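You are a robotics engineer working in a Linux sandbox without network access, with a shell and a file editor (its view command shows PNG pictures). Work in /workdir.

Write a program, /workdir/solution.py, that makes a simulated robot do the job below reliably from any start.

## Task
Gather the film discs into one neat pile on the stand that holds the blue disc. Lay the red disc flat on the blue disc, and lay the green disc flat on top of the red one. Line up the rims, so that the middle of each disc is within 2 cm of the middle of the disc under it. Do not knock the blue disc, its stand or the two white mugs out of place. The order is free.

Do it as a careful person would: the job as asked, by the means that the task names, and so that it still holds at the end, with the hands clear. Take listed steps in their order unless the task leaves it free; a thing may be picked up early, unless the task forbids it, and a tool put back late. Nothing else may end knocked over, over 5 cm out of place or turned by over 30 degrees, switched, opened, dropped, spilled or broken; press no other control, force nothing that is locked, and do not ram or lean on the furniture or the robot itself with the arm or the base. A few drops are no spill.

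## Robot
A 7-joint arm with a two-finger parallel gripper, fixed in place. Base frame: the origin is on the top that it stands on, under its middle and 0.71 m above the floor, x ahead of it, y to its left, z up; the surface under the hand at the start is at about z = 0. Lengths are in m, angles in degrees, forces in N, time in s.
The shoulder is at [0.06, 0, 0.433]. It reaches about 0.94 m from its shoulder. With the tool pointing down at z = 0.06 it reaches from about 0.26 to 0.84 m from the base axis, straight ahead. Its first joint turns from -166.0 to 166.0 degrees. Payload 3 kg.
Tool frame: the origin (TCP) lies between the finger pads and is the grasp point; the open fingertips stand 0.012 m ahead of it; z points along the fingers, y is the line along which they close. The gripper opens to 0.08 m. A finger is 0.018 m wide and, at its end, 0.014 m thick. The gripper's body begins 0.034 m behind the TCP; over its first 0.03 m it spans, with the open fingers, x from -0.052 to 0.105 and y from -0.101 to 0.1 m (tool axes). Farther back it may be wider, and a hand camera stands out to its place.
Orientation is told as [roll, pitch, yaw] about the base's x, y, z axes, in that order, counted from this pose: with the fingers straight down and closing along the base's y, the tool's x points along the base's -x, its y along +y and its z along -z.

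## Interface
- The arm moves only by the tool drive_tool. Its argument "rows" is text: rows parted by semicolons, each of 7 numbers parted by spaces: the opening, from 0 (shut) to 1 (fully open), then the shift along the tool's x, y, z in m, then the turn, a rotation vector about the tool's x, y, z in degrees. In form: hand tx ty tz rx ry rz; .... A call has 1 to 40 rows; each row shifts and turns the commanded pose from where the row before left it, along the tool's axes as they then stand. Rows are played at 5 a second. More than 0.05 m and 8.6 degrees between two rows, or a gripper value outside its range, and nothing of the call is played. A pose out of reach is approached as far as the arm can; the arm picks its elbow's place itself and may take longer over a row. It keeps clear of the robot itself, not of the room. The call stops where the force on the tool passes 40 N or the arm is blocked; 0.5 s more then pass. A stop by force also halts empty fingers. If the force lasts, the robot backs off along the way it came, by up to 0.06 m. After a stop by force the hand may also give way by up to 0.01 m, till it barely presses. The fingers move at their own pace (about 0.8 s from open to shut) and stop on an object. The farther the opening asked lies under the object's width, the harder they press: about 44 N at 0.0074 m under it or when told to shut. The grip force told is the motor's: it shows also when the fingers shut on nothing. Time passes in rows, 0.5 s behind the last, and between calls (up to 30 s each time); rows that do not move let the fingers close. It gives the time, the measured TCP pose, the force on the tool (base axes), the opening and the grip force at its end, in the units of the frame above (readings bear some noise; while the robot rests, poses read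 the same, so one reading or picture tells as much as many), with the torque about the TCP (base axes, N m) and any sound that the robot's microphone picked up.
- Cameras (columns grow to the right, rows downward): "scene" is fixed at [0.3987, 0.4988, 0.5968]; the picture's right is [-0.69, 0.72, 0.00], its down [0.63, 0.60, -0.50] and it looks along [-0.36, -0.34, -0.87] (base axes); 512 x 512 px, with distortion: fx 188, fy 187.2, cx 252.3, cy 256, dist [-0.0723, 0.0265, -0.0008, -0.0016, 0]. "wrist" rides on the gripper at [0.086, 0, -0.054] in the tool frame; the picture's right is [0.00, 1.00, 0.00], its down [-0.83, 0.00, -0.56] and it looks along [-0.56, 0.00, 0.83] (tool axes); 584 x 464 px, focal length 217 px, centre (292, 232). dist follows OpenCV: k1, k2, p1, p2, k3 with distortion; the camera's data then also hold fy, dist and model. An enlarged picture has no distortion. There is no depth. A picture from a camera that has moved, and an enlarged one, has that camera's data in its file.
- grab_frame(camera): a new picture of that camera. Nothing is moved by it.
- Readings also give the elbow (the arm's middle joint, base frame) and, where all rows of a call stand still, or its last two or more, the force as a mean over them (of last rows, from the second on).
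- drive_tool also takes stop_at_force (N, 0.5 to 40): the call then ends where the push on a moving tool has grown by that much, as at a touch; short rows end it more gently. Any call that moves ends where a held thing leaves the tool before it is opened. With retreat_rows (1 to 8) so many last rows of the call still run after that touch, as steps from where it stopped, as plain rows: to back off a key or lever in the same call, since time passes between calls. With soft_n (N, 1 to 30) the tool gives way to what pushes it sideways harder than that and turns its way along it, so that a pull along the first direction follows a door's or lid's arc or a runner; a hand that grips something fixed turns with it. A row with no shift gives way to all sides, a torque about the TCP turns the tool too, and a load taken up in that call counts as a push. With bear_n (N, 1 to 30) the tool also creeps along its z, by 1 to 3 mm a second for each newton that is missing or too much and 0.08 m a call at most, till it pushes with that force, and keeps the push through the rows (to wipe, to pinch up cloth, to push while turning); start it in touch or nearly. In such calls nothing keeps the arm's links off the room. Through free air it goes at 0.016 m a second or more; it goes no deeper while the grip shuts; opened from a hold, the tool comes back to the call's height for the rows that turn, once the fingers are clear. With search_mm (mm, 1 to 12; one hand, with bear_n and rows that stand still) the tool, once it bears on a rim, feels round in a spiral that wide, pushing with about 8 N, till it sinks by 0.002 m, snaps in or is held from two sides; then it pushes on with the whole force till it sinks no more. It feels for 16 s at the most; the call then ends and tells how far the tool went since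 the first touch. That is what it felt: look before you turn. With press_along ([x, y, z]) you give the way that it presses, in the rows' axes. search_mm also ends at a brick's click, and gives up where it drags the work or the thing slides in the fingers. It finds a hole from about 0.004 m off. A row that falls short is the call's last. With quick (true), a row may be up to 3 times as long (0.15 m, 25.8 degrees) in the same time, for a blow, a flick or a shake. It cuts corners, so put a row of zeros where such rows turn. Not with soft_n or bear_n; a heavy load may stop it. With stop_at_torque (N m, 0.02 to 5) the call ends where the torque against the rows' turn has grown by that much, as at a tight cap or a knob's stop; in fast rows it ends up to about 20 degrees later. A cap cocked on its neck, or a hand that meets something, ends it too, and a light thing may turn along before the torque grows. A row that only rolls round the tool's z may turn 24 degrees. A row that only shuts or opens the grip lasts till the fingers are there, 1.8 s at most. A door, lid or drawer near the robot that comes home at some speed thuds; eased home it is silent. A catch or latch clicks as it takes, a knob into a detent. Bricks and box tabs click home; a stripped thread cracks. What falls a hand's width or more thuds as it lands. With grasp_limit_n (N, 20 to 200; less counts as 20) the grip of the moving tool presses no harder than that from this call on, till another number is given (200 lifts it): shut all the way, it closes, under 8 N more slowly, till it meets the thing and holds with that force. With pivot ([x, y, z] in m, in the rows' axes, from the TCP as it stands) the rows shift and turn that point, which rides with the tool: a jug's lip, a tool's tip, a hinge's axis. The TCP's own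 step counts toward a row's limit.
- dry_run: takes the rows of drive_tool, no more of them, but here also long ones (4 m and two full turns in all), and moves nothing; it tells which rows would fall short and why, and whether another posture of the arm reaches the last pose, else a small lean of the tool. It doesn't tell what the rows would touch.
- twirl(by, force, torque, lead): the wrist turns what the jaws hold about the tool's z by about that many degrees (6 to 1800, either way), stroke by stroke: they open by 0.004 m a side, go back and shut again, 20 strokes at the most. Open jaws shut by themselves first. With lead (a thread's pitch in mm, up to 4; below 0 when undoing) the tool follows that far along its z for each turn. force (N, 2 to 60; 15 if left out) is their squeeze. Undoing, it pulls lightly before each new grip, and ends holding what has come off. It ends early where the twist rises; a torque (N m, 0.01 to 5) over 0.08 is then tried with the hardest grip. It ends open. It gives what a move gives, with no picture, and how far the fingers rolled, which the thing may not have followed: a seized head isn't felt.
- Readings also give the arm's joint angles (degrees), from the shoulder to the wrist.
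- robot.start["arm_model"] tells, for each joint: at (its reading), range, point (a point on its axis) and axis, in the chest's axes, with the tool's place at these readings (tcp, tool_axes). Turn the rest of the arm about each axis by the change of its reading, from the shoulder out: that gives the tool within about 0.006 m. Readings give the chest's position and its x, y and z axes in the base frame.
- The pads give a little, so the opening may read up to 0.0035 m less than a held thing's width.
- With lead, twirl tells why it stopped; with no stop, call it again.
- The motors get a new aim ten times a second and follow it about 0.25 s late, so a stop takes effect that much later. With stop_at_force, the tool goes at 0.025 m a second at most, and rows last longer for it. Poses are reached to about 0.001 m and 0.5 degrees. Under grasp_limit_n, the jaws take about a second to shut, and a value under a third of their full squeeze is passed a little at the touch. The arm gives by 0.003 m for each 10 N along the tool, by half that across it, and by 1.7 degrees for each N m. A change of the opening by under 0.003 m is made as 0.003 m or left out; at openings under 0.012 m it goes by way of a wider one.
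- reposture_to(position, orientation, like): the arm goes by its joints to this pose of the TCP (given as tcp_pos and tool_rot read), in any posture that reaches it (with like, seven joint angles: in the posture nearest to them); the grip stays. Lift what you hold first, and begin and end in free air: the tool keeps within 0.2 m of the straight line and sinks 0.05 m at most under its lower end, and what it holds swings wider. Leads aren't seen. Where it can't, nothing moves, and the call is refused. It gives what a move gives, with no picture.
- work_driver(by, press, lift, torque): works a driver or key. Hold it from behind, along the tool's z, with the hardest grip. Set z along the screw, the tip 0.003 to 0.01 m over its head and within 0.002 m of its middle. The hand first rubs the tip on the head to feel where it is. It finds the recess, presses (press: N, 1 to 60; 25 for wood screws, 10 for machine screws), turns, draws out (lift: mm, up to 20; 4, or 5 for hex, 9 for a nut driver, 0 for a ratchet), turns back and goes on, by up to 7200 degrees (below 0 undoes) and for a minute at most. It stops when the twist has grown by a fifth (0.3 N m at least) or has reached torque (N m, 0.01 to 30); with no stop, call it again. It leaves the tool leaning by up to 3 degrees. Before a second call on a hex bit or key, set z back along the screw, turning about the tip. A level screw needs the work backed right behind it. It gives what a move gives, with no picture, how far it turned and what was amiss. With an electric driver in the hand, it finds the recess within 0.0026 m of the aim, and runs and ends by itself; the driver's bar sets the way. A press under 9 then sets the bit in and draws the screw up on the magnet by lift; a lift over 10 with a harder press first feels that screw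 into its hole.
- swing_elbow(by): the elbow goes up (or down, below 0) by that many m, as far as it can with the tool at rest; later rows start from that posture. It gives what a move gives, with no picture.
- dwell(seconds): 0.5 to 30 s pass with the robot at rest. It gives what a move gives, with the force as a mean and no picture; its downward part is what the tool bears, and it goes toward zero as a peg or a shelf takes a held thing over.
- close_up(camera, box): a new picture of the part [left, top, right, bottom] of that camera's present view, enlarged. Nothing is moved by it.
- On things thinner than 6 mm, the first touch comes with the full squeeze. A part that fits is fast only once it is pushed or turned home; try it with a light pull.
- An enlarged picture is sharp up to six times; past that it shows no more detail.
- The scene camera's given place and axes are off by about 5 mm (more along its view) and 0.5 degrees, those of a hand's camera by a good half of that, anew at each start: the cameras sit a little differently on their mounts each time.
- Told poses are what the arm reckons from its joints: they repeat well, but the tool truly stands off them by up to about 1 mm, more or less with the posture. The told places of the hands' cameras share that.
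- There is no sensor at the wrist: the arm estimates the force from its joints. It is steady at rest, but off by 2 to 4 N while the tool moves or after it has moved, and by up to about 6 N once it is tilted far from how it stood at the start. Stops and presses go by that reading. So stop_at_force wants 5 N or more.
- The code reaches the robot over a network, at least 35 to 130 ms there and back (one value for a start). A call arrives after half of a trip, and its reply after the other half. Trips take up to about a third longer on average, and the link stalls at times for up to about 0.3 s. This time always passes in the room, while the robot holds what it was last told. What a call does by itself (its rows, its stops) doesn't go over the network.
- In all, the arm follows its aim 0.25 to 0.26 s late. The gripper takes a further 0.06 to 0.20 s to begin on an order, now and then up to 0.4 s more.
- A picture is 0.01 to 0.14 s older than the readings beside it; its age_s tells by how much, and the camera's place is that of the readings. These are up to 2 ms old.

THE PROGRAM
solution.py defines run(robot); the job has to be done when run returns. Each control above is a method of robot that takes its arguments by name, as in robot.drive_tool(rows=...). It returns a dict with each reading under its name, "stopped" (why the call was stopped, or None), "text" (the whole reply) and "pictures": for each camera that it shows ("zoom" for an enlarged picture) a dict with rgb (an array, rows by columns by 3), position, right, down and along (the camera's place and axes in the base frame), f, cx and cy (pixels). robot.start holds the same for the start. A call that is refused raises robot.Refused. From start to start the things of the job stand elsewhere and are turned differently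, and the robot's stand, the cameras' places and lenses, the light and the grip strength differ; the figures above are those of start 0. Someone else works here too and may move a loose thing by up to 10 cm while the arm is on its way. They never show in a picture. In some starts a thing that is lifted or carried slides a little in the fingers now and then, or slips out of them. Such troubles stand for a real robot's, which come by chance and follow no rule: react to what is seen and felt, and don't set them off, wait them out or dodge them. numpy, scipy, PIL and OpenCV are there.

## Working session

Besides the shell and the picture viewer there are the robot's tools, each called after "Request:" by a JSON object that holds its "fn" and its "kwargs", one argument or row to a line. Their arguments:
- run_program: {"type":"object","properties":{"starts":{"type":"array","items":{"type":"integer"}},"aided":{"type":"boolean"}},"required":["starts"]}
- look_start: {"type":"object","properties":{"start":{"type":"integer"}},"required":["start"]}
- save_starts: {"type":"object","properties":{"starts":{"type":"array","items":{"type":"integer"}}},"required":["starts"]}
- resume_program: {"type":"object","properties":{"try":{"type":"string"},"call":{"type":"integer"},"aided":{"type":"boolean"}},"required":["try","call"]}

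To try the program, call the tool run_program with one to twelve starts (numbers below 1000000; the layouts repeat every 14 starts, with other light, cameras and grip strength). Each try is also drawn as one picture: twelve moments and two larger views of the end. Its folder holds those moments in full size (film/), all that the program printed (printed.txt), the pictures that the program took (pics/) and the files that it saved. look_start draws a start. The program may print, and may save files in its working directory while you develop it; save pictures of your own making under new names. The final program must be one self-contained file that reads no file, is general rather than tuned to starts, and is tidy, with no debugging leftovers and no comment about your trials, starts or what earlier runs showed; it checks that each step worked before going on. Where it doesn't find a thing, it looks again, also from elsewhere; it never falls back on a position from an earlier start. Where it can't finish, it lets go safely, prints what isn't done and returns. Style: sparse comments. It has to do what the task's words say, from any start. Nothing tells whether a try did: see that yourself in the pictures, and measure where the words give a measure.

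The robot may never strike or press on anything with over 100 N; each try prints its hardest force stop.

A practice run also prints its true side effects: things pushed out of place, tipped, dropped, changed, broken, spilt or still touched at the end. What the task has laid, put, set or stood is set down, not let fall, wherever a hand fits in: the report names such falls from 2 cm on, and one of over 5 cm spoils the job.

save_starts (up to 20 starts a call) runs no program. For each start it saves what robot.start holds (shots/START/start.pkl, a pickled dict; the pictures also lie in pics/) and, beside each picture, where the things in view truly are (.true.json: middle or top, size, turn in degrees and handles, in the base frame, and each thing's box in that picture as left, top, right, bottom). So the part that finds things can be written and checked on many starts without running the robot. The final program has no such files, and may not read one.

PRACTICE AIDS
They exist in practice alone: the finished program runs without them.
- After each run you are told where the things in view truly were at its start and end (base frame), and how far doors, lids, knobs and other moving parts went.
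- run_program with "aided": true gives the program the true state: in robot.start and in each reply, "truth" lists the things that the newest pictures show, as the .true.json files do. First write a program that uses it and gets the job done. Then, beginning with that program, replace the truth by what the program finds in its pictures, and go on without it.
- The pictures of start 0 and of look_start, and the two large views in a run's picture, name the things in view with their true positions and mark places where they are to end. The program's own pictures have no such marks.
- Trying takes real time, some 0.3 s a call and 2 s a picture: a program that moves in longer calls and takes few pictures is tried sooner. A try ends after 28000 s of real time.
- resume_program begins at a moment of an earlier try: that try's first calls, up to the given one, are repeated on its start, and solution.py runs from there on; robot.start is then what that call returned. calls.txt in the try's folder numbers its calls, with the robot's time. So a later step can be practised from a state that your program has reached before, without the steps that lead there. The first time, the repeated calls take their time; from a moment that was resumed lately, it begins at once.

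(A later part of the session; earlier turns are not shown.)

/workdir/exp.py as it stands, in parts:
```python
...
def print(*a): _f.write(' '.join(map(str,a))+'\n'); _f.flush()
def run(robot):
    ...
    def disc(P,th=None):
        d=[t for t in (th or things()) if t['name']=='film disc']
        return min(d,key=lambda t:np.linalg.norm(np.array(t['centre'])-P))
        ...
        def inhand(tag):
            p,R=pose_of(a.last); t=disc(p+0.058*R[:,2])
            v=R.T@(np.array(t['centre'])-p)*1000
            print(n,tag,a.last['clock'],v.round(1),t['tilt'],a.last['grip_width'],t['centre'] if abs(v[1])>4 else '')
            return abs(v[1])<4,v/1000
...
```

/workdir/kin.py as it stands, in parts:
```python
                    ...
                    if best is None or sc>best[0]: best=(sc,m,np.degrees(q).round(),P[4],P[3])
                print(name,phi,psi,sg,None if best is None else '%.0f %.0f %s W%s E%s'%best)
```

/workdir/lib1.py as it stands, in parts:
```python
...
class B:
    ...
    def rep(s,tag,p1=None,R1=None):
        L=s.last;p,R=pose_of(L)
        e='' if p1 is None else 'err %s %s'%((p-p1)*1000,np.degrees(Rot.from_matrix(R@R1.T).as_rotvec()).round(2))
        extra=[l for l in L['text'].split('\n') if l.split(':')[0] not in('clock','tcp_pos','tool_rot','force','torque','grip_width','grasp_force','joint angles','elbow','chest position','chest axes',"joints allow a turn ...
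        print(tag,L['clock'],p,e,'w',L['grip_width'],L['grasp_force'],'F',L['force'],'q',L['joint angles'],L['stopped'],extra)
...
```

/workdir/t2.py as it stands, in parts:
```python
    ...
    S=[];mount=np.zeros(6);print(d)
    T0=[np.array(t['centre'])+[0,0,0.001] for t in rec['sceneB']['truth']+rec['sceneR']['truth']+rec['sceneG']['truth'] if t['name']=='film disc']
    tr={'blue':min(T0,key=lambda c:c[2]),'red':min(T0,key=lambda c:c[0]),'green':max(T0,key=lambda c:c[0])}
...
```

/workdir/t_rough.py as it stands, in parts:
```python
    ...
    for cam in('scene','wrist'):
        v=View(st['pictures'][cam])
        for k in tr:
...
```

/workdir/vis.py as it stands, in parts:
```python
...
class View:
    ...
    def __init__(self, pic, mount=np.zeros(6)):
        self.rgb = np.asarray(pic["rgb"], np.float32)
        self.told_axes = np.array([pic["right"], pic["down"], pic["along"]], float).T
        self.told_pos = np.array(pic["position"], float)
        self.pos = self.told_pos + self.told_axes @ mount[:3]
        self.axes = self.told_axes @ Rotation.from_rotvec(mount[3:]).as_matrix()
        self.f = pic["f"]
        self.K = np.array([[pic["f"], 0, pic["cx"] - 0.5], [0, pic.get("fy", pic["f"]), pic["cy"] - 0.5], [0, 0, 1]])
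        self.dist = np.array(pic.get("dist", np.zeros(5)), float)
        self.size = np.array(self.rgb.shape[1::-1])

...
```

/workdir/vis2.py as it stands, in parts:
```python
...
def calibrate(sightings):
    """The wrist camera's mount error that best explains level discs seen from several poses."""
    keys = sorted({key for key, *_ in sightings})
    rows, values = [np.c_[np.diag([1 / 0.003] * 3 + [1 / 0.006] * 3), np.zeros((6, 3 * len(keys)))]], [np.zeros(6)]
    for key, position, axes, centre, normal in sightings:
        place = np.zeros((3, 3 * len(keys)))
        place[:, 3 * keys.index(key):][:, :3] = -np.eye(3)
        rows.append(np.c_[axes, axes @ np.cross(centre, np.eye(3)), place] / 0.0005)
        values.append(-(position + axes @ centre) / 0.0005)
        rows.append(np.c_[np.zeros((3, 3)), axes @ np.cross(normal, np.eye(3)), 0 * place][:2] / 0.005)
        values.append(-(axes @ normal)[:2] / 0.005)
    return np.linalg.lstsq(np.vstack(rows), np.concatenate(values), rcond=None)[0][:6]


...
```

```bash
cd /workdir && cat > main.py <<'E'
"""Takes the red and then the green film disc off their mugs and piles them on the blue disc.

A disc is pinched by its overhanging rim. Its far edge is set on the pile, and the lower finger
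then lets the near edge down, so that the hole passes over the stand's spindle.
"""
import cv2
import numpy as np
from scipy.ndimage import map_coordinates
from scipy.optimize import least_squares
from scipy.spatial.transform import Rotation
import pickle  # dbg
np.set_printoptions(precision=1, suppress=True, linewidth=200)  # dbg
LOG = open("log.txt", "w") if __name__ != "main" else None  # dbg
REC = []  # dbg
def log(*a): LOG and (LOG.write(" ".join(map(str, a)) + "\n"), LOG.flush())  # dbg

UP = np.array([0.0, 0.0, 1.0])
DISC_R, LABEL_R, HUB_R, DISC_T = 0.06, 0.0585, 0.01875, 0.002
FULL_OPENING = 0.08
PICK_DIP, LAY_DIP = 8, 29  # degrees by which the fingers point below the level
GRASP_R = 0.051  # TCP to the disc's middle; any deeper and the lower finger meets the mug
FAR_EDGE = 0.057  # where the far edge is set down, from the pile's middle
PAD_CORNER = np.array([-0.009, 0.0, -0.005])
HAND_BALLS = ((0.07, 0.11), (0.16, 0.06), (0.26, 0.12))  # distance behind the TCP, radius


class Trouble(Exception):
    pass


def unit(v):
    return v / np.linalg.norm(v, axis=-1, keepdims=True)


def level(heading):
    return np.array([np.cos(np.radians(heading)), np.sin(np.radians(heading)), 0.0])


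def heading_of(v):
    return np.degrees(np.arctan2(v[1], v[0]))


def bearing(point):
    return heading_of(point - [0.06, 0, 0])


def apart(a, b):
    return np.linalg.norm((a - b)[:2])


def tilt_of(normal):
    return np.degrees(np.arccos(min(normal[2], 1.0)))


# Pictures

class View:
    """A picture with its camera; mount is the camera's shift and turn in its own axes."""

    def __init__(self, picture, mount):
        self.rgb = np.asarray(picture["rgb"], np.float32)
        self.size = np.array(self.rgb.shape[1::-1])
        self.told_pos = np.array(picture["position"], float)
        self.told_axes = np.array([picture["right"], picture["down"], picture["along"]], float).T
        self.f = picture["f"]
        self.K = np.array([[self.f, 0, picture["cx"] - 0.5],
                           [0, picture.get("fy", self.f), picture["cy"] - 0.5], [0, 0, 1]])
        self.dist = np.array(picture.get("dist", np.zeros(5)), float)
        self.correct(mount)

    def correct(self, mount):
        self.pos = self.told_pos + self.told_axes @ mount[:3]
        self.axes = self.told_axes @ Rotation.from_rotvec(mount[3:]).as_matrix()

    def local(self, points):
        return (points - self.pos) @ self.axes

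    def project(self, points):
        q = self.local(points)
        flat = q[..., :2] / np.maximum(q[..., 2:], 1e-4)
        if self.dist.any():
            q = np.c_[np.clip(flat.reshape(-1, 2), -2, 2), np.ones(flat.size // 2)]
            return cv2.projectPoints(q, np.zeros(3), np.zeros(3), self.K, self.dist)[0].reshape(flat.shape)
        return flat * np.diag(self.K)[:2] + self.K[:2, 2]

    def rays(self, pixels):
        flat = cv2.undistortPoints(np.reshape(pixels, (-1, 1, 2)).astype(float), self.K, self.dist)[:, 0]
        return unit(np.c_[flat, np.ones(len(flat))] @ self.axes.T)

    def inside(self, pixels, margin=0):
        return ((pixels >= margin) & (pixels <= self.size - 1 - margin)).all(-1)


def sample(image, pixels):
    return map_coordinates(image, [pixels[..., 1], pixels[..., 0]], order=1, mode="nearest")


def tint(rgb, colour):
    """How strongly each pixel has a label's colour, and the mask of those that clearly do."""
    rgb = cv2.GaussianBlur(rgb, (0, 0), 0.7)
    r, g, b = np.moveaxis(rgb, -1, 0)
    if colour == "red":
        strength, share = r - g - 2 * np.maximum(g - b, 0) - np.maximum(b - g, 0), 0.14
    elif colour == "green":
        strength, share = g - np.maximum(r, b), 0.06
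    else:
        strength, share = b - np.maximum(r, g), 0.12
    return strength, (strength > 6 + share * rgb.max(-1)).astype(np.float32)


def ring(centre, normal, radius, angles):
    a = unit(np.cross([0.0, 1.0, 0.0], normal))
    b = np.cross(normal, a)
    return centre + np.reshape(radius, (-1, 1)) * (np.outer(np.cos(angles), a) + np.outer(np.sin(angles), b))


def rough_discs(view, colour):
    """Middles of the level discs that blobs of this colour could be, the likeliest first."""
    mask = cv2.morphologyEx(tint(view.rgb, colour)[1], cv2.MORPH_CLOSE, np.ones((3, 3)))
    angles = np.linspace(0, 2 * np.pi, 36, endpoint=False)
    rng = np.random.default_rng(0)
    found = []
    for outline in cv2.findContours(mask.astype(np.uint8), cv2.RETR_EXTERNAL, cv2.CHAIN_APPROX_NONE)[0]:
        pixels = outline[view.inside(outline[:, 0], 1), 0]
        if len(pixels) < 20 or cv2.contourArea(outline) < 30:
            continue
        rays = view.rays(pixels[:: 1 + len(pixels) // 200])
        if rays[:, 2].max() > -0.05:
            continue
        flat = rays[:, :2] / -rays[:, 2:]
        slack = np.maximum(-1 / (view.f * rays[:, 2]), 0.012 * np.ptp(flat, axis=0).max())
        terms = np.c_[2 * flat, np.ones(len(flat))]
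        best = np.zeros(len(flat), bool)
        for draw in range(62):
            chosen = rng.choice(len(flat), 3, replace=False) if draw < 60 else best
            x = np.linalg.lstsq(terms[chosen], (flat[chosen] ** 2).sum(1), rcond=None)[0]
            radius = np.sqrt(max(x[2] + x[:2] @ x[:2], 1e-9))
            near = np.abs(np.linalg.norm(flat - x[:2], axis=1) - radius) < slack
            if near.sum() > best.sum():
                best = near
        centre = view.pos + np.r_[x[:2], -1.0] * LABEL_R / radius
        if -0.1 < centre[2] < 0.25 and 0.2 < np.hypot(*centre[:2]) < 1.15:
            within, beyond = (sample(mask, view.project(ring(centre, UP, k * LABEL_R, angles))).mean()
                              for k in (0.8, 1.3))
            found.append((best.mean() * within * (1 - beyond), centre))
    return [centre for score, centre in sorted(found, key=lambda item: -item[0]) if score > 0.2]


def fit_disc(view, colour, centre, normal, reach):
    """Fits both edges of the label. Gives the middle and the normal of the top face, or None."""
    strength, mask = tint(view.rgb, colour)
    angles = np.r_[np.arange(120) / 120, np.arange(40) / 40] * 2 * np.pi
    outer = np.arange(160) < 120
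    radii = np.where(outer, LABEL_R, HUB_R)
    scale = view.f / np.linalg.norm(centre - view.pos)

    def pose(x):
        return centre + x[:3], unit(normal + np.r_[x[3:], 0])

    def misses(x):
        return ((view.project(ring(*pose(x), radii[ok], angles[ok])) - edges[ok]) * across[ok]).sum(1)

    x = np.zeros(5)
    for share in (1, 1, 0.5, 0.25, 0):
        span = int(max(share * reach * scale, 4))
        points = view.project(ring(*pose(x), radii, angles))
        across = unit((view.project(ring(*pose(x), radii, angles + 0.01)) - points)[:, ::-1] * [1, -1])
        off_label = view.project(ring(*pose(x), radii + np.where(outer, 1e-3, -1e-3), angles)) - points
        across *= np.sign((across * off_label).sum(1))[:, None]
        steps = np.arange(-span - 3, span + 3.01, 0.5)
        grid = points[:, None] + steps[:, None] * across[:, None]
        profile, coloured = np.maximum(sample(strength, grid), 0), sample(mask, grid) > 0.5
        drop = (profile[:, :-12] - profile[:, 12:]) * (coloured[:, :-12] & ~coloured[:, 12:])
        at = drop.argmax(1)
        window = np.take_along_axis(profile, at[:, None] + np.arange(13), 1)
        left = (window - window[:, -1:]) / np.maximum(window[:, :1] - window[:, -1:], 1e-3)
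        edges = points + across * (steps[at] + 0.5 * np.clip(left, 0, 1).sum(1) - 0.25)[:, None]
        ok = (drop.max(1) > 6) & view.inside(edges, 4)
        if (ok & outer).sum() < 35:
            return None
        x = least_squares(lambda x: np.r_[misses(x), 10 * x[3:]], x, loss="cauchy",
                          f_scale=max(0.6, span / 8), x_scale=[1e-3] * 3 + [0.02] * 2).x
    close = np.abs(misses(x)) < max(1.0, 0.0004 * scale)
    fit_disc.info = ((close & outer[ok]).sum(), (close & ~outer[ok]).sum())  # dbg
    return pose(x) if (close & outer[ok]).sum() >= 60 else None


def calibrate(sightings):
    """The wrist camera's mount error that best explains level discs seen from several poses."""
    keys = sorted({sighting[0] for sighting in sightings})
    rows = [np.c_[np.diag([1 / 0.003] * 3 + [1 / 0.006] * 3), np.zeros((6, 3 * len(keys)))]]
    values = [np.zeros(6)]
    for key, position, axes, centre, normal in sightings:
        place = -np.kron([k == key for k in keys], np.eye(3))
        noise = 0.0025 * np.linalg.norm(centre)
        rows += [np.c_[axes, axes @ np.cross(centre, np.eye(3)), place] / noise,
                 np.c_[np.zeros((3, 3)), axes @ np.cross(normal, np.eye(3)), 0 * place][:2] / 0.006]
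        values += [-(position + axes @ centre) / noise, -(axes @ normal)[:2] / 0.006]
    return np.linalg.lstsq(np.vstack(rows), np.concatenate(values), rcond=None)[0][:6]


def handle_headings(view, top):
    """The headings in which something pale, like the mug's handle, juts out under a disc."""
    rgb = cv2.GaussianBlur(view.rgb, (0, 0), 1.0) + 4
    pale = rgb.min(-1) / rgb.max(-1)
    headings = np.arange(0, 360, 3)
    points = np.array([ring(top - depth * UP, UP, 0.072, np.radians(headings)) for depth in (0.03, 0.04, 0.05)])
    crossing = points + (view.pos - points) * (top[2] - points[..., 2:]) / (view.pos[2] - points[..., 2:])
    seen = (np.linalg.norm(crossing - top, axis=-1) > DISC_R + 0.002).all(0)
    paleness = sample(pale, view.project(points)).mean(0)
    peak = paleness - np.maximum(np.roll(paleness, 5), np.roll(paleness, -5))
    return headings[seen & (peak > 0.12)]


def bar_end(view, upper, column, rows):
    """The upper or lower end of a disc seen edge-on as a dark bar: its pixel and its contrast."""
    image = np.log(cv2.GaussianBlur(view.rgb.mean(-1), (0, 0), 1.0) + 8)[:: 1 if upper else -1]
    half = int(round(DISC_T / 2 * view.f / 0.123))
    down = cv2.blur(np.roll(image, 3, 0) - np.roll(image, -3, 0), (2 * half - 5, 1))
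    right = cv2.blur(np.roll(image, 3, 1) - np.roll(image, -3, 1), (1, half + 1))
    left_side, right_side = np.roll(right, half, 1), -np.roll(right, -half, 1)
    sides = np.roll(np.minimum(left_side, right_side), -half // 2 - 3, 0)
    goes_on = np.roll(np.maximum(left_side + right_side, 0), half // 2 + 4, 0)
    score = np.minimum(down, sides) + 0.3 * np.minimum(down, 2 * np.abs(sides)) - 0.25 * goes_on
    first = int(column) - 3 * half
    score = score[:: 1 if upper else -1][rows[0]:rows[1], first:first + 6 * half]
    v, u = np.unravel_index(score.argmax(), score.shape)
    return np.array([first + u, rows[0] + v]), score.max()


class Eyes:
    def __init__(self, robot):
        self.robot = robot
        self.mounts = {"wrist": np.zeros(6), "scene": np.zeros(6)}
        self.sightings = []
        self.tops = {}
        self.moves = {"red": 0, "green": 0, "blue": 0}
        self.closest = None

    def frame(self, camera):
        return View(self.robot.grab_frame(camera=camera)["pictures"][camera], self.mounts[camera])

    def zoom(self, camera, frame, middle, half):
        half = np.minimum(half * frame.size / frame.size.min(), (frame.size - 1) / 2)
        middle = np.clip(middle, half, frame.size - 1 - half)
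        box = [int(v) for v in np.r_[middle - half, middle + half]]
        reply = self.robot.close_up(camera=camera, box=box)
        REC.append(dict(pic=reply["pictures"]["zoom"], mount=self.mounts[camera], camera=camera, truth=reply.get("truth")))  # dbg
        self.truth = [(np.array(t["centre"]), t["tilt"]) for t in reply.get("truth") or [] if t["name"] == "film disc"]  # dbg
        return View(reply["pictures"]["zoom"], self.mounts[camera])

    def sight(self, colour, guess=None, normal=UP, camera="wrist"):
        """Measures a disc from where the camera is. Gives (middle of its top, normal), or None."""
        frame = self.frame(camera)
        for seed in ([] if guess is None else [guess]) + rough_discs(frame, colour)[:3]:
            if frame.local(seed)[2] < 0.03 or not frame.inside(frame.project(seed)):
                continue
            rim = frame.project(ring(seed, normal, DISC_R, np.arange(24) * np.pi / 12))
            half = max(0.7 * np.ptp(rim, axis=0).max(), 40)
            view = self.zoom(camera, frame, (rim.min(0) + rim.max(0)) / 2, half)
            fit = fit_disc(view, colour, seed, normal, 0.008)
            for centre in [] if fit else rough_discs(view, colour)[:2]:
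                fit = fit or fit_disc(view, colour, centre, UP, 0.012)
            REC[-1].update(colour=colour, seed=seed, normal=normal, fit=fit)  # dbg
            if fit:
                return self.note(colour, camera, view, *fit)
        log("   not seen", colour, camera)  # dbg
        return None

    def note(self, colour, camera, view, top, normal):
        if camera == "wrist":
            if colour in self.tops and np.linalg.norm(top - self.tops[colour]) > 0.016:
                self.moves[colour] += 1
            if tilt_of(normal) < 2:
                own_top, own_normal = view.local(top), normal @ view.axes
                key = colour, self.moves[colour]
                self.sightings.append((key, view.told_pos, view.told_axes, own_top, own_normal))
                self.mounts[camera] = calibrate(self.sightings)
                view.correct(self.mounts[camera])
                top, normal = view.pos + view.axes @ own_top, view.axes @ own_normal
        self.tops[colour] = top
        self.closest = view
        log("   saw", colour, camera, top * 1000, "tilt %.1f" % tilt_of(normal), fit_disc.info, "mount", self.mounts[camera][:3] * 1000, *[("err", (top - c - 0.001 * UP) * 1000, t) for c, t in sorted(self.truth, key=lambda t: np.linalg.norm(t[0] - top))[:1]])  # dbg
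        return top, normal

    def held(self, pose, expected):
        """The middle of the pinched disc in the tool frame, from the two ends of its edge."""
        position, axes = pose
        frame = self.frame("wrist")
        far_spot, near_spot = (position + axes @ spot for spot in ([0.058, 0, 0.065], PAD_CORNER))
        view = self.zoom("wrist", frame, frame.project(far_spot), 48)
        pixel, contrast = bar_end(view, True, view.project(far_spot)[0], (12, -12))
        log("   far", pixel, "%.2f" % contrast)  # dbg
        REC[-1].update(kind="far", pose=pose)  # dbg
        if contrast < 0.1:
            return expected
        eye, far = (view.pos - position) @ axes, view.rays(pixel)[0] @ axes
        view = self.zoom("wrist", frame, frame.project(near_spot), 48)
        column, row = view.project(near_spot)
        pixel, contrast = bar_end(view, False, column, (int(row), int(row) + 130))
        log("   near", pixel - [column, row], "%.2f" % contrast)  # dbg
        REC[-1].update(kind="near", pose=pose)  # dbg
        near = view.rays(pixel if contrast > 0.25 else [column, row + 10])[0] @ axes
        length = DISC_R / np.tan(np.arccos(near @ far) / 2)
        base = eye + DISC_R * unit(np.cross(far, [0, 1, 0]))
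        if contrast <= 0.25:
            # The near end is behind the pads: the disc has slid straight out or swung sideways.
            slid, swung = (expected - base)[::2] / far[::2]
            length = max(length, swung, slid if (base + slid * far)[2] < 0.068 else 0)
        centre = base + length * far
        log("   held", centre * 1000, *[("true", (c - position) @ axes * 1000) for c, t in self.truth if t > 20])  # dbg
        return centre if 0.045 < centre[2] < 0.07 else expected


# Poses

def hand_axes(heading, dip, side):
    """Fingers along the heading and dipped; side is 1 for the camera on their left, -1 on their right."""
    cos, sin = np.cos(np.radians(dip)), np.sin(np.radians(dip))
    z, y = cos * level(heading) - sin * UP, side * (sin * level(heading) + cos * UP)
    return np.array([np.cross(y, z), y, z]).T


def above(top):
    return top - 0.03 * level(bearing(top)) + 0.17 * UP, hand_axes(bearing(top) + 90, 90, 1)


def moved(pose, offset):
    return pose[0] + offset, pose[1]


def pick_poses(top, heading, side):
    """Two poses to look from, the one before the rim, and the grasp."""
    ahead, axes = level(heading), hand_axes(heading, PICK_DIP, side)
    grasp = top + 0.057 * ahead - (0.057 + GRASP_R) * axes[:, 2], axes
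    return [(top - 0.09 * ahead + 0.11 * UP, hand_axes(heading, 45, side)),
            (top - 0.10 * ahead + 0.07 * UP, axes), moved(grasp, -0.04 * ahead), grasp]


def lay_pose(pile, heading, side, held, gap):
    """Holds the disc's far edge that gap over the pile."""
    axes = hand_axes(heading, LAY_DIP, side)
    return pile + gap * UP + FAR_EDGE * level(heading) - axes @ (held + [0, 0, DISC_R]), axes


def crowding(pose, tops):
    """By how much the hand lacks a good clearance from what stands at these discs' places."""
    gaps = [0.04]
    for back, radius in HAND_BALLS:
        ball = pose[0] - back * pose[1][:, 2]
        gaps += [np.hypot(max(apart(ball, top) - 0.07, 0), max(ball[2] - top[2] - 0.01, 0)) - radius for top in tops]
    return 0.04 - min(gaps)


class Arm:
    def __init__(self, robot):
        self.robot = robot
        self.opening = 1.0
        self.read(robot.start)

    def read(self, reply):
        turn = Rotation.from_euler("xyz", reply["tool_rot"], degrees=True).as_matrix()
        self.pose = np.array(reply["tcp_pos"], float), turn @ np.diag([-1.0, 1.0, -1.0])
        self.width = reply["grip_width"]

    def holding(self):
        return self.opening == 0 and 0.0002 < self.width < 0.004

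    def rows(self, poses, step, turn):
        rows = []
        position, axes = self.pose
        for goal, goal_axes in poses:
            spin = Rotation.from_matrix(axes.T @ goal_axes).as_rotvec()
            count = int(max(np.linalg.norm(goal - position) / step, np.degrees(np.linalg.norm(spin)) / turn)) + 1
            for _ in range(count):
                row = np.r_[self.opening, (goal - position) @ axes / count, np.degrees(spin) / count]
                rows.append(" ".join(f"{value:.5f}" for value in row))
                axes = axes @ Rotation.from_rotvec(spin / count).as_matrix()
            position, axes = goal, goal_axes
        return rows

    def play(self, rows, **options):
        for first in range(0, len(rows), 40):
            reply = self.robot.drive_tool(rows="; ".join(rows[first:first + 40]), **options)
            self.read(reply)
            if reply["stopped"] or "reach" in reply["text"] or "sound" in reply["text"] or "heard" in reply["text"]: log("!!", reply["text"].replace("\n", " | "))  # dbg
            self.reply = reply  # dbg
            if reply["stopped"]:
                raise Trouble(f"the arm was stopped ({reply['stopped']})")

    def move(self, *poses, step=0.04, exact=True, **options):
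        self.play(self.rows(poses, step, 7), **options)
        if exact and np.linalg.norm(self.pose[0] - poses[-1][0]) > 0.004:
            raise Trouble("a pose was out of reach")

    def shift(self, offset, step=0.002, **options):
        self.move(moved(self.pose, offset), step=step, **options)

    def grip(self, width):
        self.opening = width / FULL_OPENING
        self.play([f"{self.opening:.4f} 0 0 0 0 0 0"] * (1 if width else 3))

    def reaches(self, poses):
        return "short" not in self.robot.dry_run(rows="; ".join(self.rows(poses, 0.3, 45)))["text"]


# The job

class Job:
    def __init__(self, robot):
        self.arm, self.eyes = Arm(robot), Eyes(robot)
        self.mugs = {}
        self.pile = None
        self.spindle_offset = np.zeros(3)
        self.way_back = None

    def rise(self):
        """Backs off, goes up and points the fingers down."""
        position, axes = self.arm.pose
        if position[2] < 0.2:
            back = position - 0.03 * axes[:, 2] * [1, 1, 0]
            self.arm.move((back, axes), (np.r_[back[:2], 0.24], axes), exact=False)
        if axes[2, 2] > -0.9:
            down = hand_axes(heading_of(axes[:, 2]), 90, np.sign(axes[2, 1]))
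            self.arm.move((np.r_[self.arm.pose[0][:2], 0.27], down), exact=False)

    def find(self, colour):
        """Looks for a disc from here, with the scene camera, and then from other places."""
        fit = self.eyes.sight(colour, self.eyes.tops.get(colour)) or self.eyes.sight(colour, camera="scene")
        for heading, radius in ((50, 0.5), (85, 0.5), (85, 0.7), (50, 0.7), (15, 0.7), (15, 0.45), (-30, 0.5)):
            if fit is None:
                self.arm.move(above(radius * level(heading) + 0.18 * UP), exact=False)
                fit = self.eyes.sight(colour)
        if fit is None:
            raise Trouble(f"the {colour} disc was not found")
        return fit[0]

    def inspect(self, colour):
        """Measures a disc from above."""
        top = self.eyes.tops[colour]
        for _ in range(4):
            self.arm.move(above(np.r_[top[:2], max(top[2], 0.06)]), exact=False)
            fit = self.eyes.sight(colour, top)
            if fit and apart(fit[0], top) < 0.04:
                return fit
            top = fit[0] if fit else self.find(colour)
        raise Trouble(f"the {colour} disc could not be measured")

    def lay_options(self, side):
        """(cost, heading) of the ways to come at the pile."""
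        options = []
        for swing in (45, 35, 55, 25, 65, 75):
            heading = bearing(self.pile) + side * swing
            pose = lay_pose(self.pile, heading, side, np.array([0, 0, GRASP_R]), 0)
            options.append((crowding(pose, self.mugs.values()) + 0.0003 * abs(swing - 45), heading))
        return sorted(options)

    def lay_path(self, heading, side):
        pose = lay_pose(self.pile, heading, side, np.array([0, 0, GRASP_R]), 0)
        back = moved(pose, -0.04 * level(heading) - 0.01 * UP)
        return [moved(pose, 0.13 * UP), pose, back, moved(back, 0.15 * UP)]

    def plan(self, colour, top, handles):
        """The side and the headings for taking and laying that keep clear and are in reach."""
        others = [self.pile] + [place for name, place in self.mugs.items() if name != colour]
        options = []
        for side in (1, -1):
            for swing in (45, 35, 55, 25, 65, 75):
                heading = bearing(top) + side * swing
                cost = crowding(pick_poses(top, heading, side)[2], others) + 0.0003 * abs(swing - 45)
                cost += any(level(handle) @ level(heading) < -0.8 for handle in handles)
                options += [(cost + more, side, heading, lay) for more, lay in self.lay_options(side)[:3]]
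        for cost, side, heading, lay in sorted(options):
            poses = pick_poses(top, heading, side)
            log("   option %.3f" % cost, side, "%.0f %.0f" % (heading - bearing(top), lay - bearing(self.pile)), handles)  # dbg
            if self.arm.reaches(poses + [moved(poses[-1], 0.11 * UP)] + self.lay_path(lay, side)):
                return side, heading, lay
        raise Trouble(f"the {colour} disc is out of reach")

    def take(self, colour, top, heading, side):
        """Pinches the disc and lifts it. Gives its middle in the tool frame."""
        arm = self.arm
        arm.opening = 0.06 / FULL_OPENING
        for stage in (0, 1, 3):
            poses = pick_poses(top, heading, side)
            if stage == 3:
                arm.move(poses[2])
            arm.move(poses[stage], step=0.015 if stage == 3 else 0.04)
            fit = self.eyes.sight(colour, top)
            if fit is None or np.linalg.norm(fit[0] - top) > (0.005 if stage == 3 else 0.02):
                raise Trouble(f"the {colour} disc was no longer in its place")
            top = fit[0]
        self.mugs[colour] = top
        self.way_back = top, heading, side
        across = (top - arm.pose[0]) @ arm.pose[1][:, 0]
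        arm.grip(0)
        if not arm.holding():
            raise Trouble(f"the fingers missed the {colour} disc")
        self.eyes.moves[colour] += 1
        arm.shift(0.11 * UP, step=0.02)
        return np.array([across, 0, GRASP_R + 0.002])

    def sight_pile(self, under):
        """Measures the pile with a disc in the hand, from elsewhere too if need be."""
        start = self.arm.pose
        for offset in ([0, 0, 0], [0, 0, 0.08], [-0.08, 0, 0.12], [0, -0.08, 0.12]):
            if any(offset):
                self.arm.move(moved(start, offset), exact=False)
            fit = self.eyes.sight(under, self.pile)
            if fit and tilt_of(fit[1]) < 3:
                self.pile = fit[0]
                return
        raise Trouble(f"the {under} disc was not found lying on the stand")

    def aim(self, under, heading, side, held):
        """Brings the disc's far edge down to just over the pile. Gives the heading and the disc's middle."""
        arm = self.arm
        heights = [0.13, 0.025, 0.008]
        for _ in range(12):
            before = self.pile
            arm.move(lay_pose(self.pile - self.spindle_offset, heading, side, held, heights[0]),
                     step=0.04 if heights[0] > 0.1 else 0.02 if heights[0] > 0.02 else 0.005)
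            if not arm.holding():
                raise Trouble("the disc slipped out of the fingers")
            if heights[0] > 0.02:
                self.sight_pile(under)
            if apart(self.pile, before) > 0.03:
                heights = [0.13, 0.025, 0.008]
                heading = next((way for _, way in self.lay_options(side) if arm.reaches(self.lay_path(way, side))),
                               heading)
                continue
            last, held = held, self.eyes.held(arm.pose, held) if heights[0] < 0.1 else held
            if len(heights) > 1:
                heights.pop(0)
            elif np.linalg.norm(held - last) < 0.002:
                arm.move(lay_pose(self.pile - self.spindle_offset, heading, side, held, 0.003), step=0.005)
                return heading, held
        raise Trouble("the disc could not be lined up with the pile")

    def lower(self, colour, heading, held):
        """Lets the near edge down on the lower finger, and draws the finger out."""
        arm, ahead, left = self.arm, level(heading), level(heading + 90)
        spindle = self.pile - self.spindle_offset
        arm.grip(0.016)
        arm.shift(-max(0.057 - held[2], 0) * arm.pose[1][:, 2])
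        self.eyes.moves[colour] += 1
        for width, tilt in ((0.06, np.radians(16)), (0.08, np.radians(11))):
            arm.grip(width)
            normal = np.sin(tilt) * ahead + np.cos(tilt) * UP
            guess = spindle + (FAR_EDGE - DISC_R * np.cos(tilt)) * ahead + (DISC_R * np.sin(tilt) + DISC_T) * UP
            fit = self.eyes.sight(colour, guess, normal)
            if fit and 6 < tilt_of(fit[1]) < 24:
                middle = fit[0] - DISC_T / 2 * fit[1] - spindle
                short = FAR_EDGE - middle @ ahead - DISC_R * fit[1][2]
                log("   short %.1f lateral %.1f" % (short * 1000, middle @ left * 1000))  # dbg
                push = ahead * min(short, 0.012) * (short > 0.0015)
                push -= left * np.clip(middle @ left, -0.005, 0.005) * (abs(middle @ left) > 0.002)
                if push.any():
                    arm.shift(push)
        drop = max(arm.pose[0][2] - self.eyes.tops["blue"][2] - 0.0485, 0)
        arm.shift(-0.003 * UP)
        arm.shift(-max(drop - 0.003, 0) * (UP + 0.5 * ahead))
        arm.shift(-0.02 * ahead)
        fit = self.eyes.sight(colour, spindle + DISC_T * UP)
        if fit and tilt_of(fit[1]) < 2 and apart(fit[0], spindle) < 0.004:
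            return (fit[0] - spindle) * [1, 1, 0]
        self.eyes.tops[colour] = spindle + DISC_T * UP
        return np.zeros(3)

    def nudge(self, top, normal):
        """Pushes a disc that rests on the spindle's tip by its low rim till it drops over the spindle."""
        arm, spindle = self.arm, self.pile - self.spindle_offset
        outward = unit((top - spindle + 0.02 * normal) * [1, 1, 0])
        heading = bearing(spindle) + (heading_of(outward) + 90 - bearing(spindle)) % 180
        axes = hand_axes(heading, 90, 1)
        end = np.r_[spindle[:2], self.eyes.tops["blue"][2]] + (DISC_R + 0.009) * outward
        start = end + (apart(top, spindle) + 0.008) * outward
        arm.grip(0)
        arm.move((start + 0.12 * UP, axes), (start + 0.04 * UP, axes))
        arm.move((start, axes), step=0.005, stop_at_force=10)
        arm.move((end, axes), step=0.001, stop_at_force=10)
        arm.move((start, axes), (start + 0.2 * UP, axes))
        arm.grip(FULL_OPENING)

    def put_back(self):
        """Sets a disc that is still held down on its mug, and opens the hand."""
        arm = self.arm
        if arm.holding() and self.way_back:
            grasp = pick_poses(*self.way_back)[-1]
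            arm.move((np.r_[arm.pose[0][:2], max(arm.pose[0][2], 0.22)], arm.pose[1]),
                     moved(grasp, 0.11 * UP), exact=False)
            arm.move(moved(grasp, 0.002 * UP), step=0.01, exact=False)
        if arm.opening < 0.7:
            arm.grip(0.06)

    def pile_up(self, colour, under):
        offset, why = np.zeros(3), "it does not lie flat on the pile"
        for attempt in range(7):
            top, normal = self.inspect(colour)
            height = top[2] - self.pile[2] - DISC_T
            log("inspect", colour, "height %.1f tilt %.1f apart %.1f" % (height * 1000, tilt_of(normal), apart(top, self.pile) * 1000), self.arm.reply["clock"])  # dbg
            if tilt_of(normal) < 2.5 and abs(height) < 0.004:
                self.pile, self.spindle_offset = top, offset
                return
            if attempt == 6:
                break
            try:
                if tilt_of(normal) < 5 and height > 0.04:
                    side, heading, lay = self.plan(colour, top, handle_headings(self.eyes.closest, top))
                    held = self.take(colour, top, heading, side)
                    offset = self.lower(colour, *self.aim(under, lay, side, held))
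                elif apart(top, self.pile) < 0.045 and height > -0.004:
                    self.nudge(top, normal)
                else:
                    why = "it has fallen where the fingers cannot get under it"
                    break
            except Trouble as trouble:
                why = trouble
                log("TROUBLE", why)  # dbg
                self.put_back()
            self.rise()
        raise Trouble(why)

    def survey(self):
        self.mugs = {colour: self.find(colour) for colour in ("red", "green")}
        self.pile = self.find("blue")
        self.pile = self.inspect("blue")[0]


def run(robot):
    job = Job(robot)
    to_do = [("red", "blue"), ("green", "red")]
    try:
        job.survey()
        while to_do:
            job.pile_up(*to_do[0])
            to_do.pop(0)
        print("The red and the green disc lie flat on the blue one.")
    except (Trouble, robot.Refused) as trouble:
        print("Not done:", " and ".join(f"the {a} disc on the {b} one" for a, b in to_do), f"({trouble}).")
        for step in (job.put_back, job.rise):
            try:
                step()
            except (Trouble, robot.Refused) as trouble:
                print(f"While letting go: {trouble}.")
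    finally:  # dbg
        pickle.dump([dict(r, pic=dict(r["pic"], rgb=cv2.imencode(".jpg", r["pic"]["rgb"][..., ::-1], [1, 97, cv2.IMWRITE_JPEG_SAMPLING_FACTOR, cv2.IMWRITE_JPEG_SAMPLING_FACTOR_444])[1])) for r in REC], open("rec.pkl", "wb"))  # dbg
E
cat > t3.py <<'E'
import pickle,sys,time,glob
from main import *
rng=np.random.default_rng(1)
for d in sorted(glob.glob('runs/010_start*')):
    rec={r['tag']:r for r in pickle.load(open(d+'/rec.pkl','rb'))}
    o=''
    for K,col in(('R','red'),('G','green')):
        for tag in('v4','o60'):
            r=rec[K+tag]; v=View(r['pic'],np.zeros(6)); p,R=r['pose']
            t=min([t for t in r['truth'] if t['name']=='film disc'],key=lambda t:np.linalg.norm(t['centre']-p-0.05*R[:,2]))
            a=unit(R[:,2]*[1,1,0]); al=np.radians(16 if tag=='o60' else 0); n=np.sin(al)*a+np.cos(al)*UP
            f=fit_disc(v,col,np.array(t['centre'])+0.001*n+rng.normal(size=3)*0.002,n,0.008)
            o+=' | FAIL %d'%t['tilt'] if f is None else ' | %s %.1f/%d %s'%((f[0]-t['centre']-0.001*f[1])@v.axes*1000,tilt_of(f[1]),t['tilt'],fit_disc.info[0])
        r=rec[K+'v1']; v=View(r['pic'],np.zeros(6)); T=min([np.array(t['centre']) for t in r['truth'] if t['name']=='film disc'],key=lambda c:apart(c,r['pose'][0]))
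        f=fit_disc(v,col,T,UP,0.008); o+=' H%s'%handle_headings(v,f[0])
    print(o)
E
python t3.py; df -h /workdir | tail -1; du -sh runs
```

```text
 | [-2.4  1.4 -2.7] 0.3/0 112 | [-2.1  1.  -2. ] 27.2/27 97 H[39 42] | [-1.5  1.3 -2.1] 0.4/0 104 | [-1.1  0.5 -2.9] 15.9/16 120 H[]
 | [ 0.2 -2.5  0.8] 0.0/0 119 | [ 0.  -1.9  0.5] 15.0/15 120 H[ 39  42 207 210] | [ 0.1 -1.8  0.6] 0.2/0 116 | [ 0.2 -1.4  0. ] 16.3/16 120 H[]
 | [ 0.6 -1.8 -2.1] 0.1/0 120 | [ 0.8 -1.5 -1.6] 15.5/15 120 H[39 42] | [ 0.9 -3.  -1.4] 0.2/0 111 | [ 0.7 -3.3 -1.5] 15.4/15 120 H[]
 | [-0.5 -0.4 -3. ] 0.2/0 120 | [-0.3 -0.6 -2.1] 15.8/16 120 H[39 42] | [-1.5 -0.1 -2. ] 0.2/0 119 | [-1.3 -0.9 -2.2] 16.6/16 120 H[]
 | [3.2 1.6 5.2] 0.4/0 119 | [3.8 1.8 4.8] 17.5/17 120 H[] | [ 1.3 -0.8  5.1] 0.1/0 116 | [ 1.8 -0.2  5.4] 16.6/16 120 H[]
 | [-1.9  2.6  0.2] 0.3/0 120 | [-1.2  3.3 -1.1] 16.2/16 120 H[] | [-1.8  2.3 -0.9] 0.2/0 109 | [-1.5  2.1 -0.8] 16.2/16 120 H[]
 | [-3.7  3.5 -1.1] 0.1/0 120 | [-3.8  4.2 -0.5] 16.1/16 120 H[39] | [-3.7  4.9 -0.2] 0.1/0 120 | [-3.2  4.7 -1.1] 15.9/16 120 H[]
 | [-1.7  0.1  4.1] 0.3/0 120 | [-2.4 -0.2  4.8] 16.6/16 120 H[] | [-2.8  1.7  4.9] 0.1/0 116 | [-3.2  1.8  4.1] 16.6/16 120 H[]
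 | [-2.1  2.3 -1. ] 0.0/0 118 | [-2.3  2.5  0.1] 15.9/16 120 H[39 42] | [-2.5  2.9 -0.1] 0.2/0 116 | [-2.5  3.2 -0.9] 16.2/16 120 H[]
 | [-1.9  1.1 -0.5] 0.2/0 119 | [-1.7  1.4  0. ] 16.1/16 120 H[] | [-2.9  1.9  0.8] 0.1/0 120 | [-3.4  1.9  0.1] 15.7/16 120 H[]
/dev/vda        252G  2.7G   79G   4% /
1.4G	runs
```

```bash
cd /workdir && sed -i 's/^LOG = .*/LOG = open("log.txt", "w") if __name__ != "main" else None  # dbg/' main.py && cp main.py solution.py
```

```text
(no output)
```

Request:
{"fn": "run_program", "kwargs": {
  "starts": [28,33,38],
  "aided": true
}}

```text
start 28: the program ran to its end; ended at 82 s after 105 calls; force stops 0; side effects: none; picture: runs/012_start28/film.png
truly, at the start (base frame, m): film disc middle [0.039, 0.535, 0.096], turned -45.0 degrees; film disc middle [0.438, 0.552, 0.023], turned -45.0 degrees; film disc middle [0.516, 0.262, 0.096], turned -45.0 degrees; mug middle [0.052, 0.547, 0.048], turned 45.0 degrees; first disc stand middle [0.438, 0.552, 0.017], turned -45.0 degrees
truly, at the end (base frame, m): film disc middle [0.438, 0.552, 0.023], turned -45.0 degrees; film disc middle [0.437, 0.551, 0.026], turned 1.0 degrees; first disc stand middle [0.438, 0.552, 0.017], turned -45.0 degrees; mug middle [0.529, 0.275, 0.048], turned 45.0 degrees; mug middle [0.052, 0.547, 0.048], turned 45.0 degrees
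The red and the green disc lie flat on the blue one.

start 33: the program ran to its end; ended at 79 s after 110 calls; force stops 0; side effects: none; picture: runs/012_start33/film.png
truly, at the start (base frame, m): film disc middle [0.061, 0.485, 0.096], turned -45.0 degrees; film disc middle [0.474, 0.516, 0.023], turned -45.0 degrees; film disc middle [0.552, 0.226, 0.096], turned -45.0 degrees; mug middle [0.564, 0.239, 0.048], turned 45.0 degrees; first disc stand middle [0.474, 0.516, 0.017], turned -45.0 degrees; mug middle [0.073, 0.498, 0.048], turned 45.0 degrees
truly, at the end (base frame, m): film disc middle [0.472, 0.515, 0.024], turned -45.0 degrees; film disc middle [0.474, 0.516, 0.023], turned -45.0 degrees; film disc middle [0.472, 0.515, 0.026], turned -8.0 degrees; first disc stand middle [0.474, 0.516, 0.017], turned -45.0 degrees; mug middle [0.564, 0.239, 0.048], turned 45.0 degrees; mug middle [0.073, 0.498, 0.048], turned 45.0 degrees
The red and the green disc lie flat on the blue one.

start 38: the program ran to its end; ended at 85 s after 106 calls; force stops 0; side effects: none; picture: runs/012_start38/film.png
truly, at the start (base frame, m): film disc middle [0.037, 0.812, 0.096], turned -45.0 degrees; film disc middle [0.474, 0.587, 0.023], turned -45.0 degrees; film disc middle [0.552, 0.297, 0.096], turned -45.0 degrees; mug middle [0.564, 0.31, 0.048], turned 45.0 degrees; first disc stand middle [0.474, 0.587, 0.017], turned -45.0 degrees
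truly, at the end (base frame, m): film disc middle [0.473, 0.585, 0.024], turned -81.0 degrees; film disc middle [0.476, 0.587, 0.026], turned -21.0 degrees; first disc stand middle [0.474, 0.587, 0.017], turned -45.0 degrees; mug middle [0.564, 0.31, 0.048], turned 45.0 degrees
The red and the green disc lie flat on the blue one.
```

```bash
cd /workdir && cat runs/012_start28/log.txt; echo; cat runs/012_start33/log.txt | cut -c1-220; du -sh runs/012_start28
```

```text
   saw red wrist [ 37.4 533.4  94.4] tilt 0.5 (np.int64(89), np.int64(40)) mount [ 0.  0. -0.] ('err', array([-1.6, -1.6, -2.6]), 0)
   saw green wrist [513.1 261.8  94.5] tilt 0.0 (np.int64(119), np.int64(40)) mount [-0. -0.  0.] ('err', array([-2.9, -0.2, -2.5]), 0)
   saw blue wrist [435.6 550.7  21.8] tilt 0.8 (np.int64(120), np.int64(19)) mount [ 0. -0.  0.] ('err', array([-2.4, -1.3, -2.2]), 0)
   saw blue wrist [438.2 551.4  22.3] tilt 0.9 (np.int64(120), np.int64(40)) mount [1.4 1.5 1. ] ('err', array([ 0.2, -0.6, -1.7]), 0)
   saw red wrist [ 39.9 534.8  94.3] tilt 0.0 (np.int64(120), np.int64(40)) mount [1.5 1.8 1.3] ('err', array([ 0.9, -0.2, -2.7]), 0)
inspect red height 70.0 tilt 0.0 apart 398.7 7.3
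   option 0.006 -1 -45 -25 []
   saw red wrist [ 39.8 535.2  96.5] tilt 0.0 (np.int64(120), np.int64(23)) mount [ 1.8  3.2 -0.8] ('err', array([ 0.8,  0.2, -0.5]), 0)
   saw red wrist [ 40.1 535.   97.2] tilt 0.0 (np.int64(120), np.int64(37)) mount [ 1.7  3.5 -1.3] ('err', array([ 1.1, -0. ,  0.2]), 0)
   saw red wrist [ 40.2 535.   97.1] tilt 0.0 (np.int64(119), np.int64(40)) mount [ 1.6  3.7 -1.3] ('err', array([ 1.2, -0. ,  0.1]), 0)
   saw blue wrist [438.7 552.1  25.1] tilt 0.8 (np.int64(120), np.int64(38)) mount [ 1.6  3.7 -1.3] ('err', array([0.7, 0.1, 1.1]), 0)
   saw blue wrist [438.9 552.5  24. ] tilt 0.7 (np.int64(117), np.int64(8)) mount [ 1.4  3.7 -1.3] ('err', array([0.9, 0.5, 0. ]), 0)
   far [289 260] 0.28
   near [-9.5 60.3] 1.13
   held [-2.8 -1.1 53.4] ('true', array([-2.6, -0. , 52.7]))
   far [287 260] 0.51
   near [-7.5 70.5] 1.11
   held [-3.4 -1.  52.9] ('true', array([-3.6,  0.5, 52. ]))
   saw red wrist [438.1 552.   41.2] tilt 15.8 (np.int64(119), np.int64(40)) mount [ 1.4  3.7 -1.3] ('err', array([1.1, 1. , 0.2]), 16)
   short 0.5 lateral -0.0
   saw red wrist [436.9 551.2  36.2] tilt 10.6 (np.int64(120), np.int64(40)) mount [ 1.4  3.7 -1.3] ('err', array([0.9, 0.2, 0.2]), 11)
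   short 0.6 lateral -0.2
   saw red wrist [437.4 551.9  26. ] tilt 0.0 (np.int64(120), np.int64(35)) mount [ 1.5  3.7 -1.3] ('err', array([0.4, 0.9, 1. ]), 0)
   saw red wrist [437.3 551.6  26.6] tilt 0.0 (np.int64(120), np.int64(38)) mount [ 1.4  3.7 -1.3] ('err', array([0.3, 0.6, 1.6]), 0)
inspect red height 0.6 tilt 0.0 apart 1.8 43.7
   saw green wrist [516.1 261.9  97.6] tilt 0.7 (np.int64(120), np.int64(40)) mount [ 1.4  3.8 -1.3] ('err', array([ 0.1, -0.1,  0.6]), 0)
inspect green height 69.0 tilt 0.7 apart 300.2 46.0
   option 0.006 -1 -45 -25 []
   saw green wrist [516.5 262.3  96.8] tilt 0.0 (np.int64(120), np.int64(23)) mount [ 1.3  3.8 -1.3] ('err', array([ 0.5,  0.3, -0.2]), 0)
   saw green wrist [516.  262.4  97.6] tilt 0.7 (np.int64(120), np.int64(40)) mount [ 1.5  3.8 -1.3] ('err', array([0. , 0.4, 0.6]), 0)
   saw green wrist [516.3 262.4  97.2] tilt 0.7 (np.int64(112), np.int64(39)) mount [ 1.5  3.8 -1.3] ('err', array([0.3, 0.4, 0.2]), 0)
   saw red wrist [437.2 552.   26.6] tilt 0.0 (np.int64(120), np.int64(39)) mount [ 1.5  3.8 -1.3] ('err', array([0.2, 1. , 1.6]), 0)
   saw red wrist [437.2 552.2  25.7] tilt 0.8 (np.int64(114), np.int64(13)) mount [ 1.5  3.7 -1.3] ('err', array([0.2, 1.2, 0.7]), 0)
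   far [292 224] 0.21
   near [-5.3 43.2] 0.75
   held [ 0.5 -0.6 53.7] ('true', array([ 1.2, -0.3, 52.9]))
   far [291 218] 0.52
   near [-6.9 44.4] 0.75
   held [ 0.9 -0.8 53.4] ('true', array([ 0.9, -0.3, 52.5]))
   saw green wrist [437.6 551.8  43.6] tilt 16.9 (np.int64(120), np.int64(22)) mount [ 1.5  3.7 -1.3] ('err', array([0.6, 0.8, 0.6]), 17)
   short 1.3 lateral -0.4
   saw green wrist [436.6 551.2  38.6] tilt 11.5 (np.int64(120), np.int64(22)) mount [ 1.5  3.7 -1.3] ('err', array([0.6, 0.2, 0.6]), 11)
   short 0.9 lateral -0.4
   saw green wrist [437.4 551.6  27.5] tilt 0.4 (np.int64(120), np.int64(38)) mount [ 1.5  3.7 -1.3] ('err', array([0.4, 0.6, 0.5]), 0)
   saw green wrist [436.9 551.   28.5] tilt 0.8 (np.int64(120), np.int64(40)) mount [ 1.4  3.7 -1.3] ('err', array([-0.1, -0. ,  1.5]), 0)
inspect green height 0.8 tilt 0.8 apart 1.3 81.4

   not seen red wrist
   saw red scene [ 60.4 487.3  94.2] tilt 0.2 (np.int64(120), np.int64(40)) mount [0. 0. 0.] ('err', array([-0.6,  2.3, -2.8]), 0)
   saw green wrist [544.7 227.5 101.2] tilt 0.0 (np.int64(120), np.int64(40)) mount [-0. -0. -0.] ('err', array([-7.3,  1.5,  4.2]), 0)
   saw blue wrist [467.7 516.3  28.4] tilt 0.0 (np.int64(120), np.int64(36)) mount [-0.  0.  0.] ('err', array([-6.3,  0.3,  4.4]), 0)
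   saw blue wrist [471.7 515.   28.8] tilt 0.5 (np.int64(120), np.int64(40)) mount [-0.3  2.5  1.7] ('err', array([-2.3, -1. ,  4.8]), 0)
   saw red wrist [ 59.7 483.1 101.1] tilt 0.0 (np.int64(120), np.int64(40)) mount [-0.3  2.6  1.8] ('err', array([-1.3, -1.9,  4.1]), 0)
inspect red height 70.3 tilt 0.0 apart 413.2 5.8
   option 0.006 -1 -45 -25 []
   option 0.009 -1 -55 -25 []
   option 0.009 -1 -45 -75 []
   option 0.009 -1 -35 -25 []
   option 0.012 -1 -65 -25 []
   saw red wrist [ 60.3 483.3  97.7] tilt 1.2 (np.int64(120), np.int64(25)) mount [-1.  1.  4.] ('err', array([-0.7, -1.7,  0.7]), 0)
   saw red wrist [ 60.3 483.3  97.4] tilt 0.8 (np.int64(120), np.int64(40)) mount [-0.8  1.   4.6] ('err', array([-0.7, -1.7,  0.4]), 0)
   saw red wrist [ 60.8 483.5  97.1] tilt 0.0 (np.int64(119), np.int64(40)) mount [-1.2  1.1  4.8] ('err', array([-0.2, -1.5,  0.1]), 0)
   saw blue wrist [473.3 515.5  25. ] tilt 0.0 (np.int64(120), np.int64(40)) mount [-1.1  1.8  5.3] ('err', array([-0.7, -0.5,  1. ]), 0)
   saw blue wrist [473.5 516.   24.1] tilt 0.0 (np.int64(116), np.int64(12)) mount [-1.2  1.9  5.5] ('err', array([-0.5, -0. ,  0.1]), 0)
   far [294 251] 0.34
   near [-3.  56.6] 0.85
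   held [-2.6 -0.1 53.6] ('true', array([-2.2,  0.5, 53.4]))
   far [296 251] 0.47
   near [-1.7 53.4] 0.76
   held [-2.3 -0.  53.7] ('true', array([-2.1,  0.2, 53.2]))
   saw red wrist [473.1 514.1  42.5] tilt 16.7 (np.int64(120), np.int64(36)) mount [-1.2  1.9  5.5] ('err', array([ 0.1, -0.9,  0.5]), 17)
   short 1.1 lateral -1.5
   saw red wrist [471.9 513.5  37.6] tilt 11.7 (np.int64(120), np.int64(39)) mount [-1.2  1.9  5.5] ('err', array([-0.1, -0.5,  0.6]), 12)
   short 1.0 lateral -1.5
   saw red wrist [471.7 514.8  26. ] tilt 0.0 (np.int64(120), np.int64(38)) mount [-1.1  1.9  5.5] ('err', array([-0.3, -0.2,  1. ]), 0)
   saw red wrist [471.5 514.5  26.2] tilt 0.0 (np.int64(120), np.int64(40)) mount [-1.1  1.9  5.5] ('err', array([-0.5, -0.5,  1.2]), 0)
inspect red height 0.1 tilt 0.0 apart 2.5 41.8
   saw green wrist [550.8 225.8  97.2] tilt 0.0 (np.int64(120), np.int64(40)) mount [-1.1  2.1  5.7] ('err', array([-1.2, -0.2,  0.2]), 0)
inspect green height 69.0 tilt 0.0 apart 299.4 44.2
   option 0.012 -1 -35 -25 []
   saw green wrist [550.9 225.9  97.2] tilt 0.9 (np.int64(120), np.int64(25)) mount [-1.1  2.1  5.8] ('err', array([-1.1, -0.1,  0.2]), 0)
   saw green wrist [551.  226.   97.3] tilt 0.9 (np.int64(120), np.int64(40)) mount [-1.2  2.1  5.7] ('err', array([-1. ,  0. ,  0.3]), 0)
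   saw green wrist [551.3 226.3  97.5] tilt 0.0 (np.int64(106), np.int64(40)) mount [-1.3  2.   5.6] ('err', array([-0.7,  0.3,  0.5]), 0)
   saw red wrist [471.6 515.3  26.3] tilt 0.0 (np.int64(118), np.int64(40)) mount [-1.3  2.   5.6] ('err', array([-0.4,  0.3,  1.3]), 0)
   saw red wrist [471.7 515.2  25.9] tilt 0.8 (np.int64(118), np.int64(12)) mount [-1.3  2.   5.6] ('err', array([-0.3,  0.2,  0.9]), 0)
   far [295 234] 0.31
   near [-2.  59.6] 0.96
   held [-0.4 -0.2 52.3] ('true', array([-0.1,  0.5, 52.2]))
   far [299 233] 0.43
   near [ 6.4 60.8] 0.81
   held [-0.5  0.6 52.2] ('true', array([-0.5,  0.7, 52.8]))
   saw green wrist [473.3 515.6  43.4] tilt 16.2 (np.int64(120), np.int64(22)) mount [-1.3  2.   5.6] ('err', array([ 0.3, -0.4,  0.4]), 16)
   short 0.2 lateral -0.6
   saw green wrist [472.1 515.   38.6] tilt 11.3 (np.int64(120), np.int64(21)) mount [-1.3  2.   5.6] ('err', array([ 0.1, -0. ,  0.6]), 11)
   short 0.3 lateral -0.6
   saw green wrist [472.  515.3  27.4] tilt 0.0 (np.int64(120), np.int64(39)) mount [-1.3  2.   5.6] ('err', array([-0. ,  0.3,  0.4]), 0)
   saw green wrist [471.8 514.8  28.2] tilt 0.0 (np.int64(120), np.int64(40)) mount [-1.3  2.   5.6] ('err', array([-0.2, -0.2,  1.2]), 0)
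inspect green height 0.3 tilt 0.0 apart 0.4 78.7
35M	runs/012_start28
```

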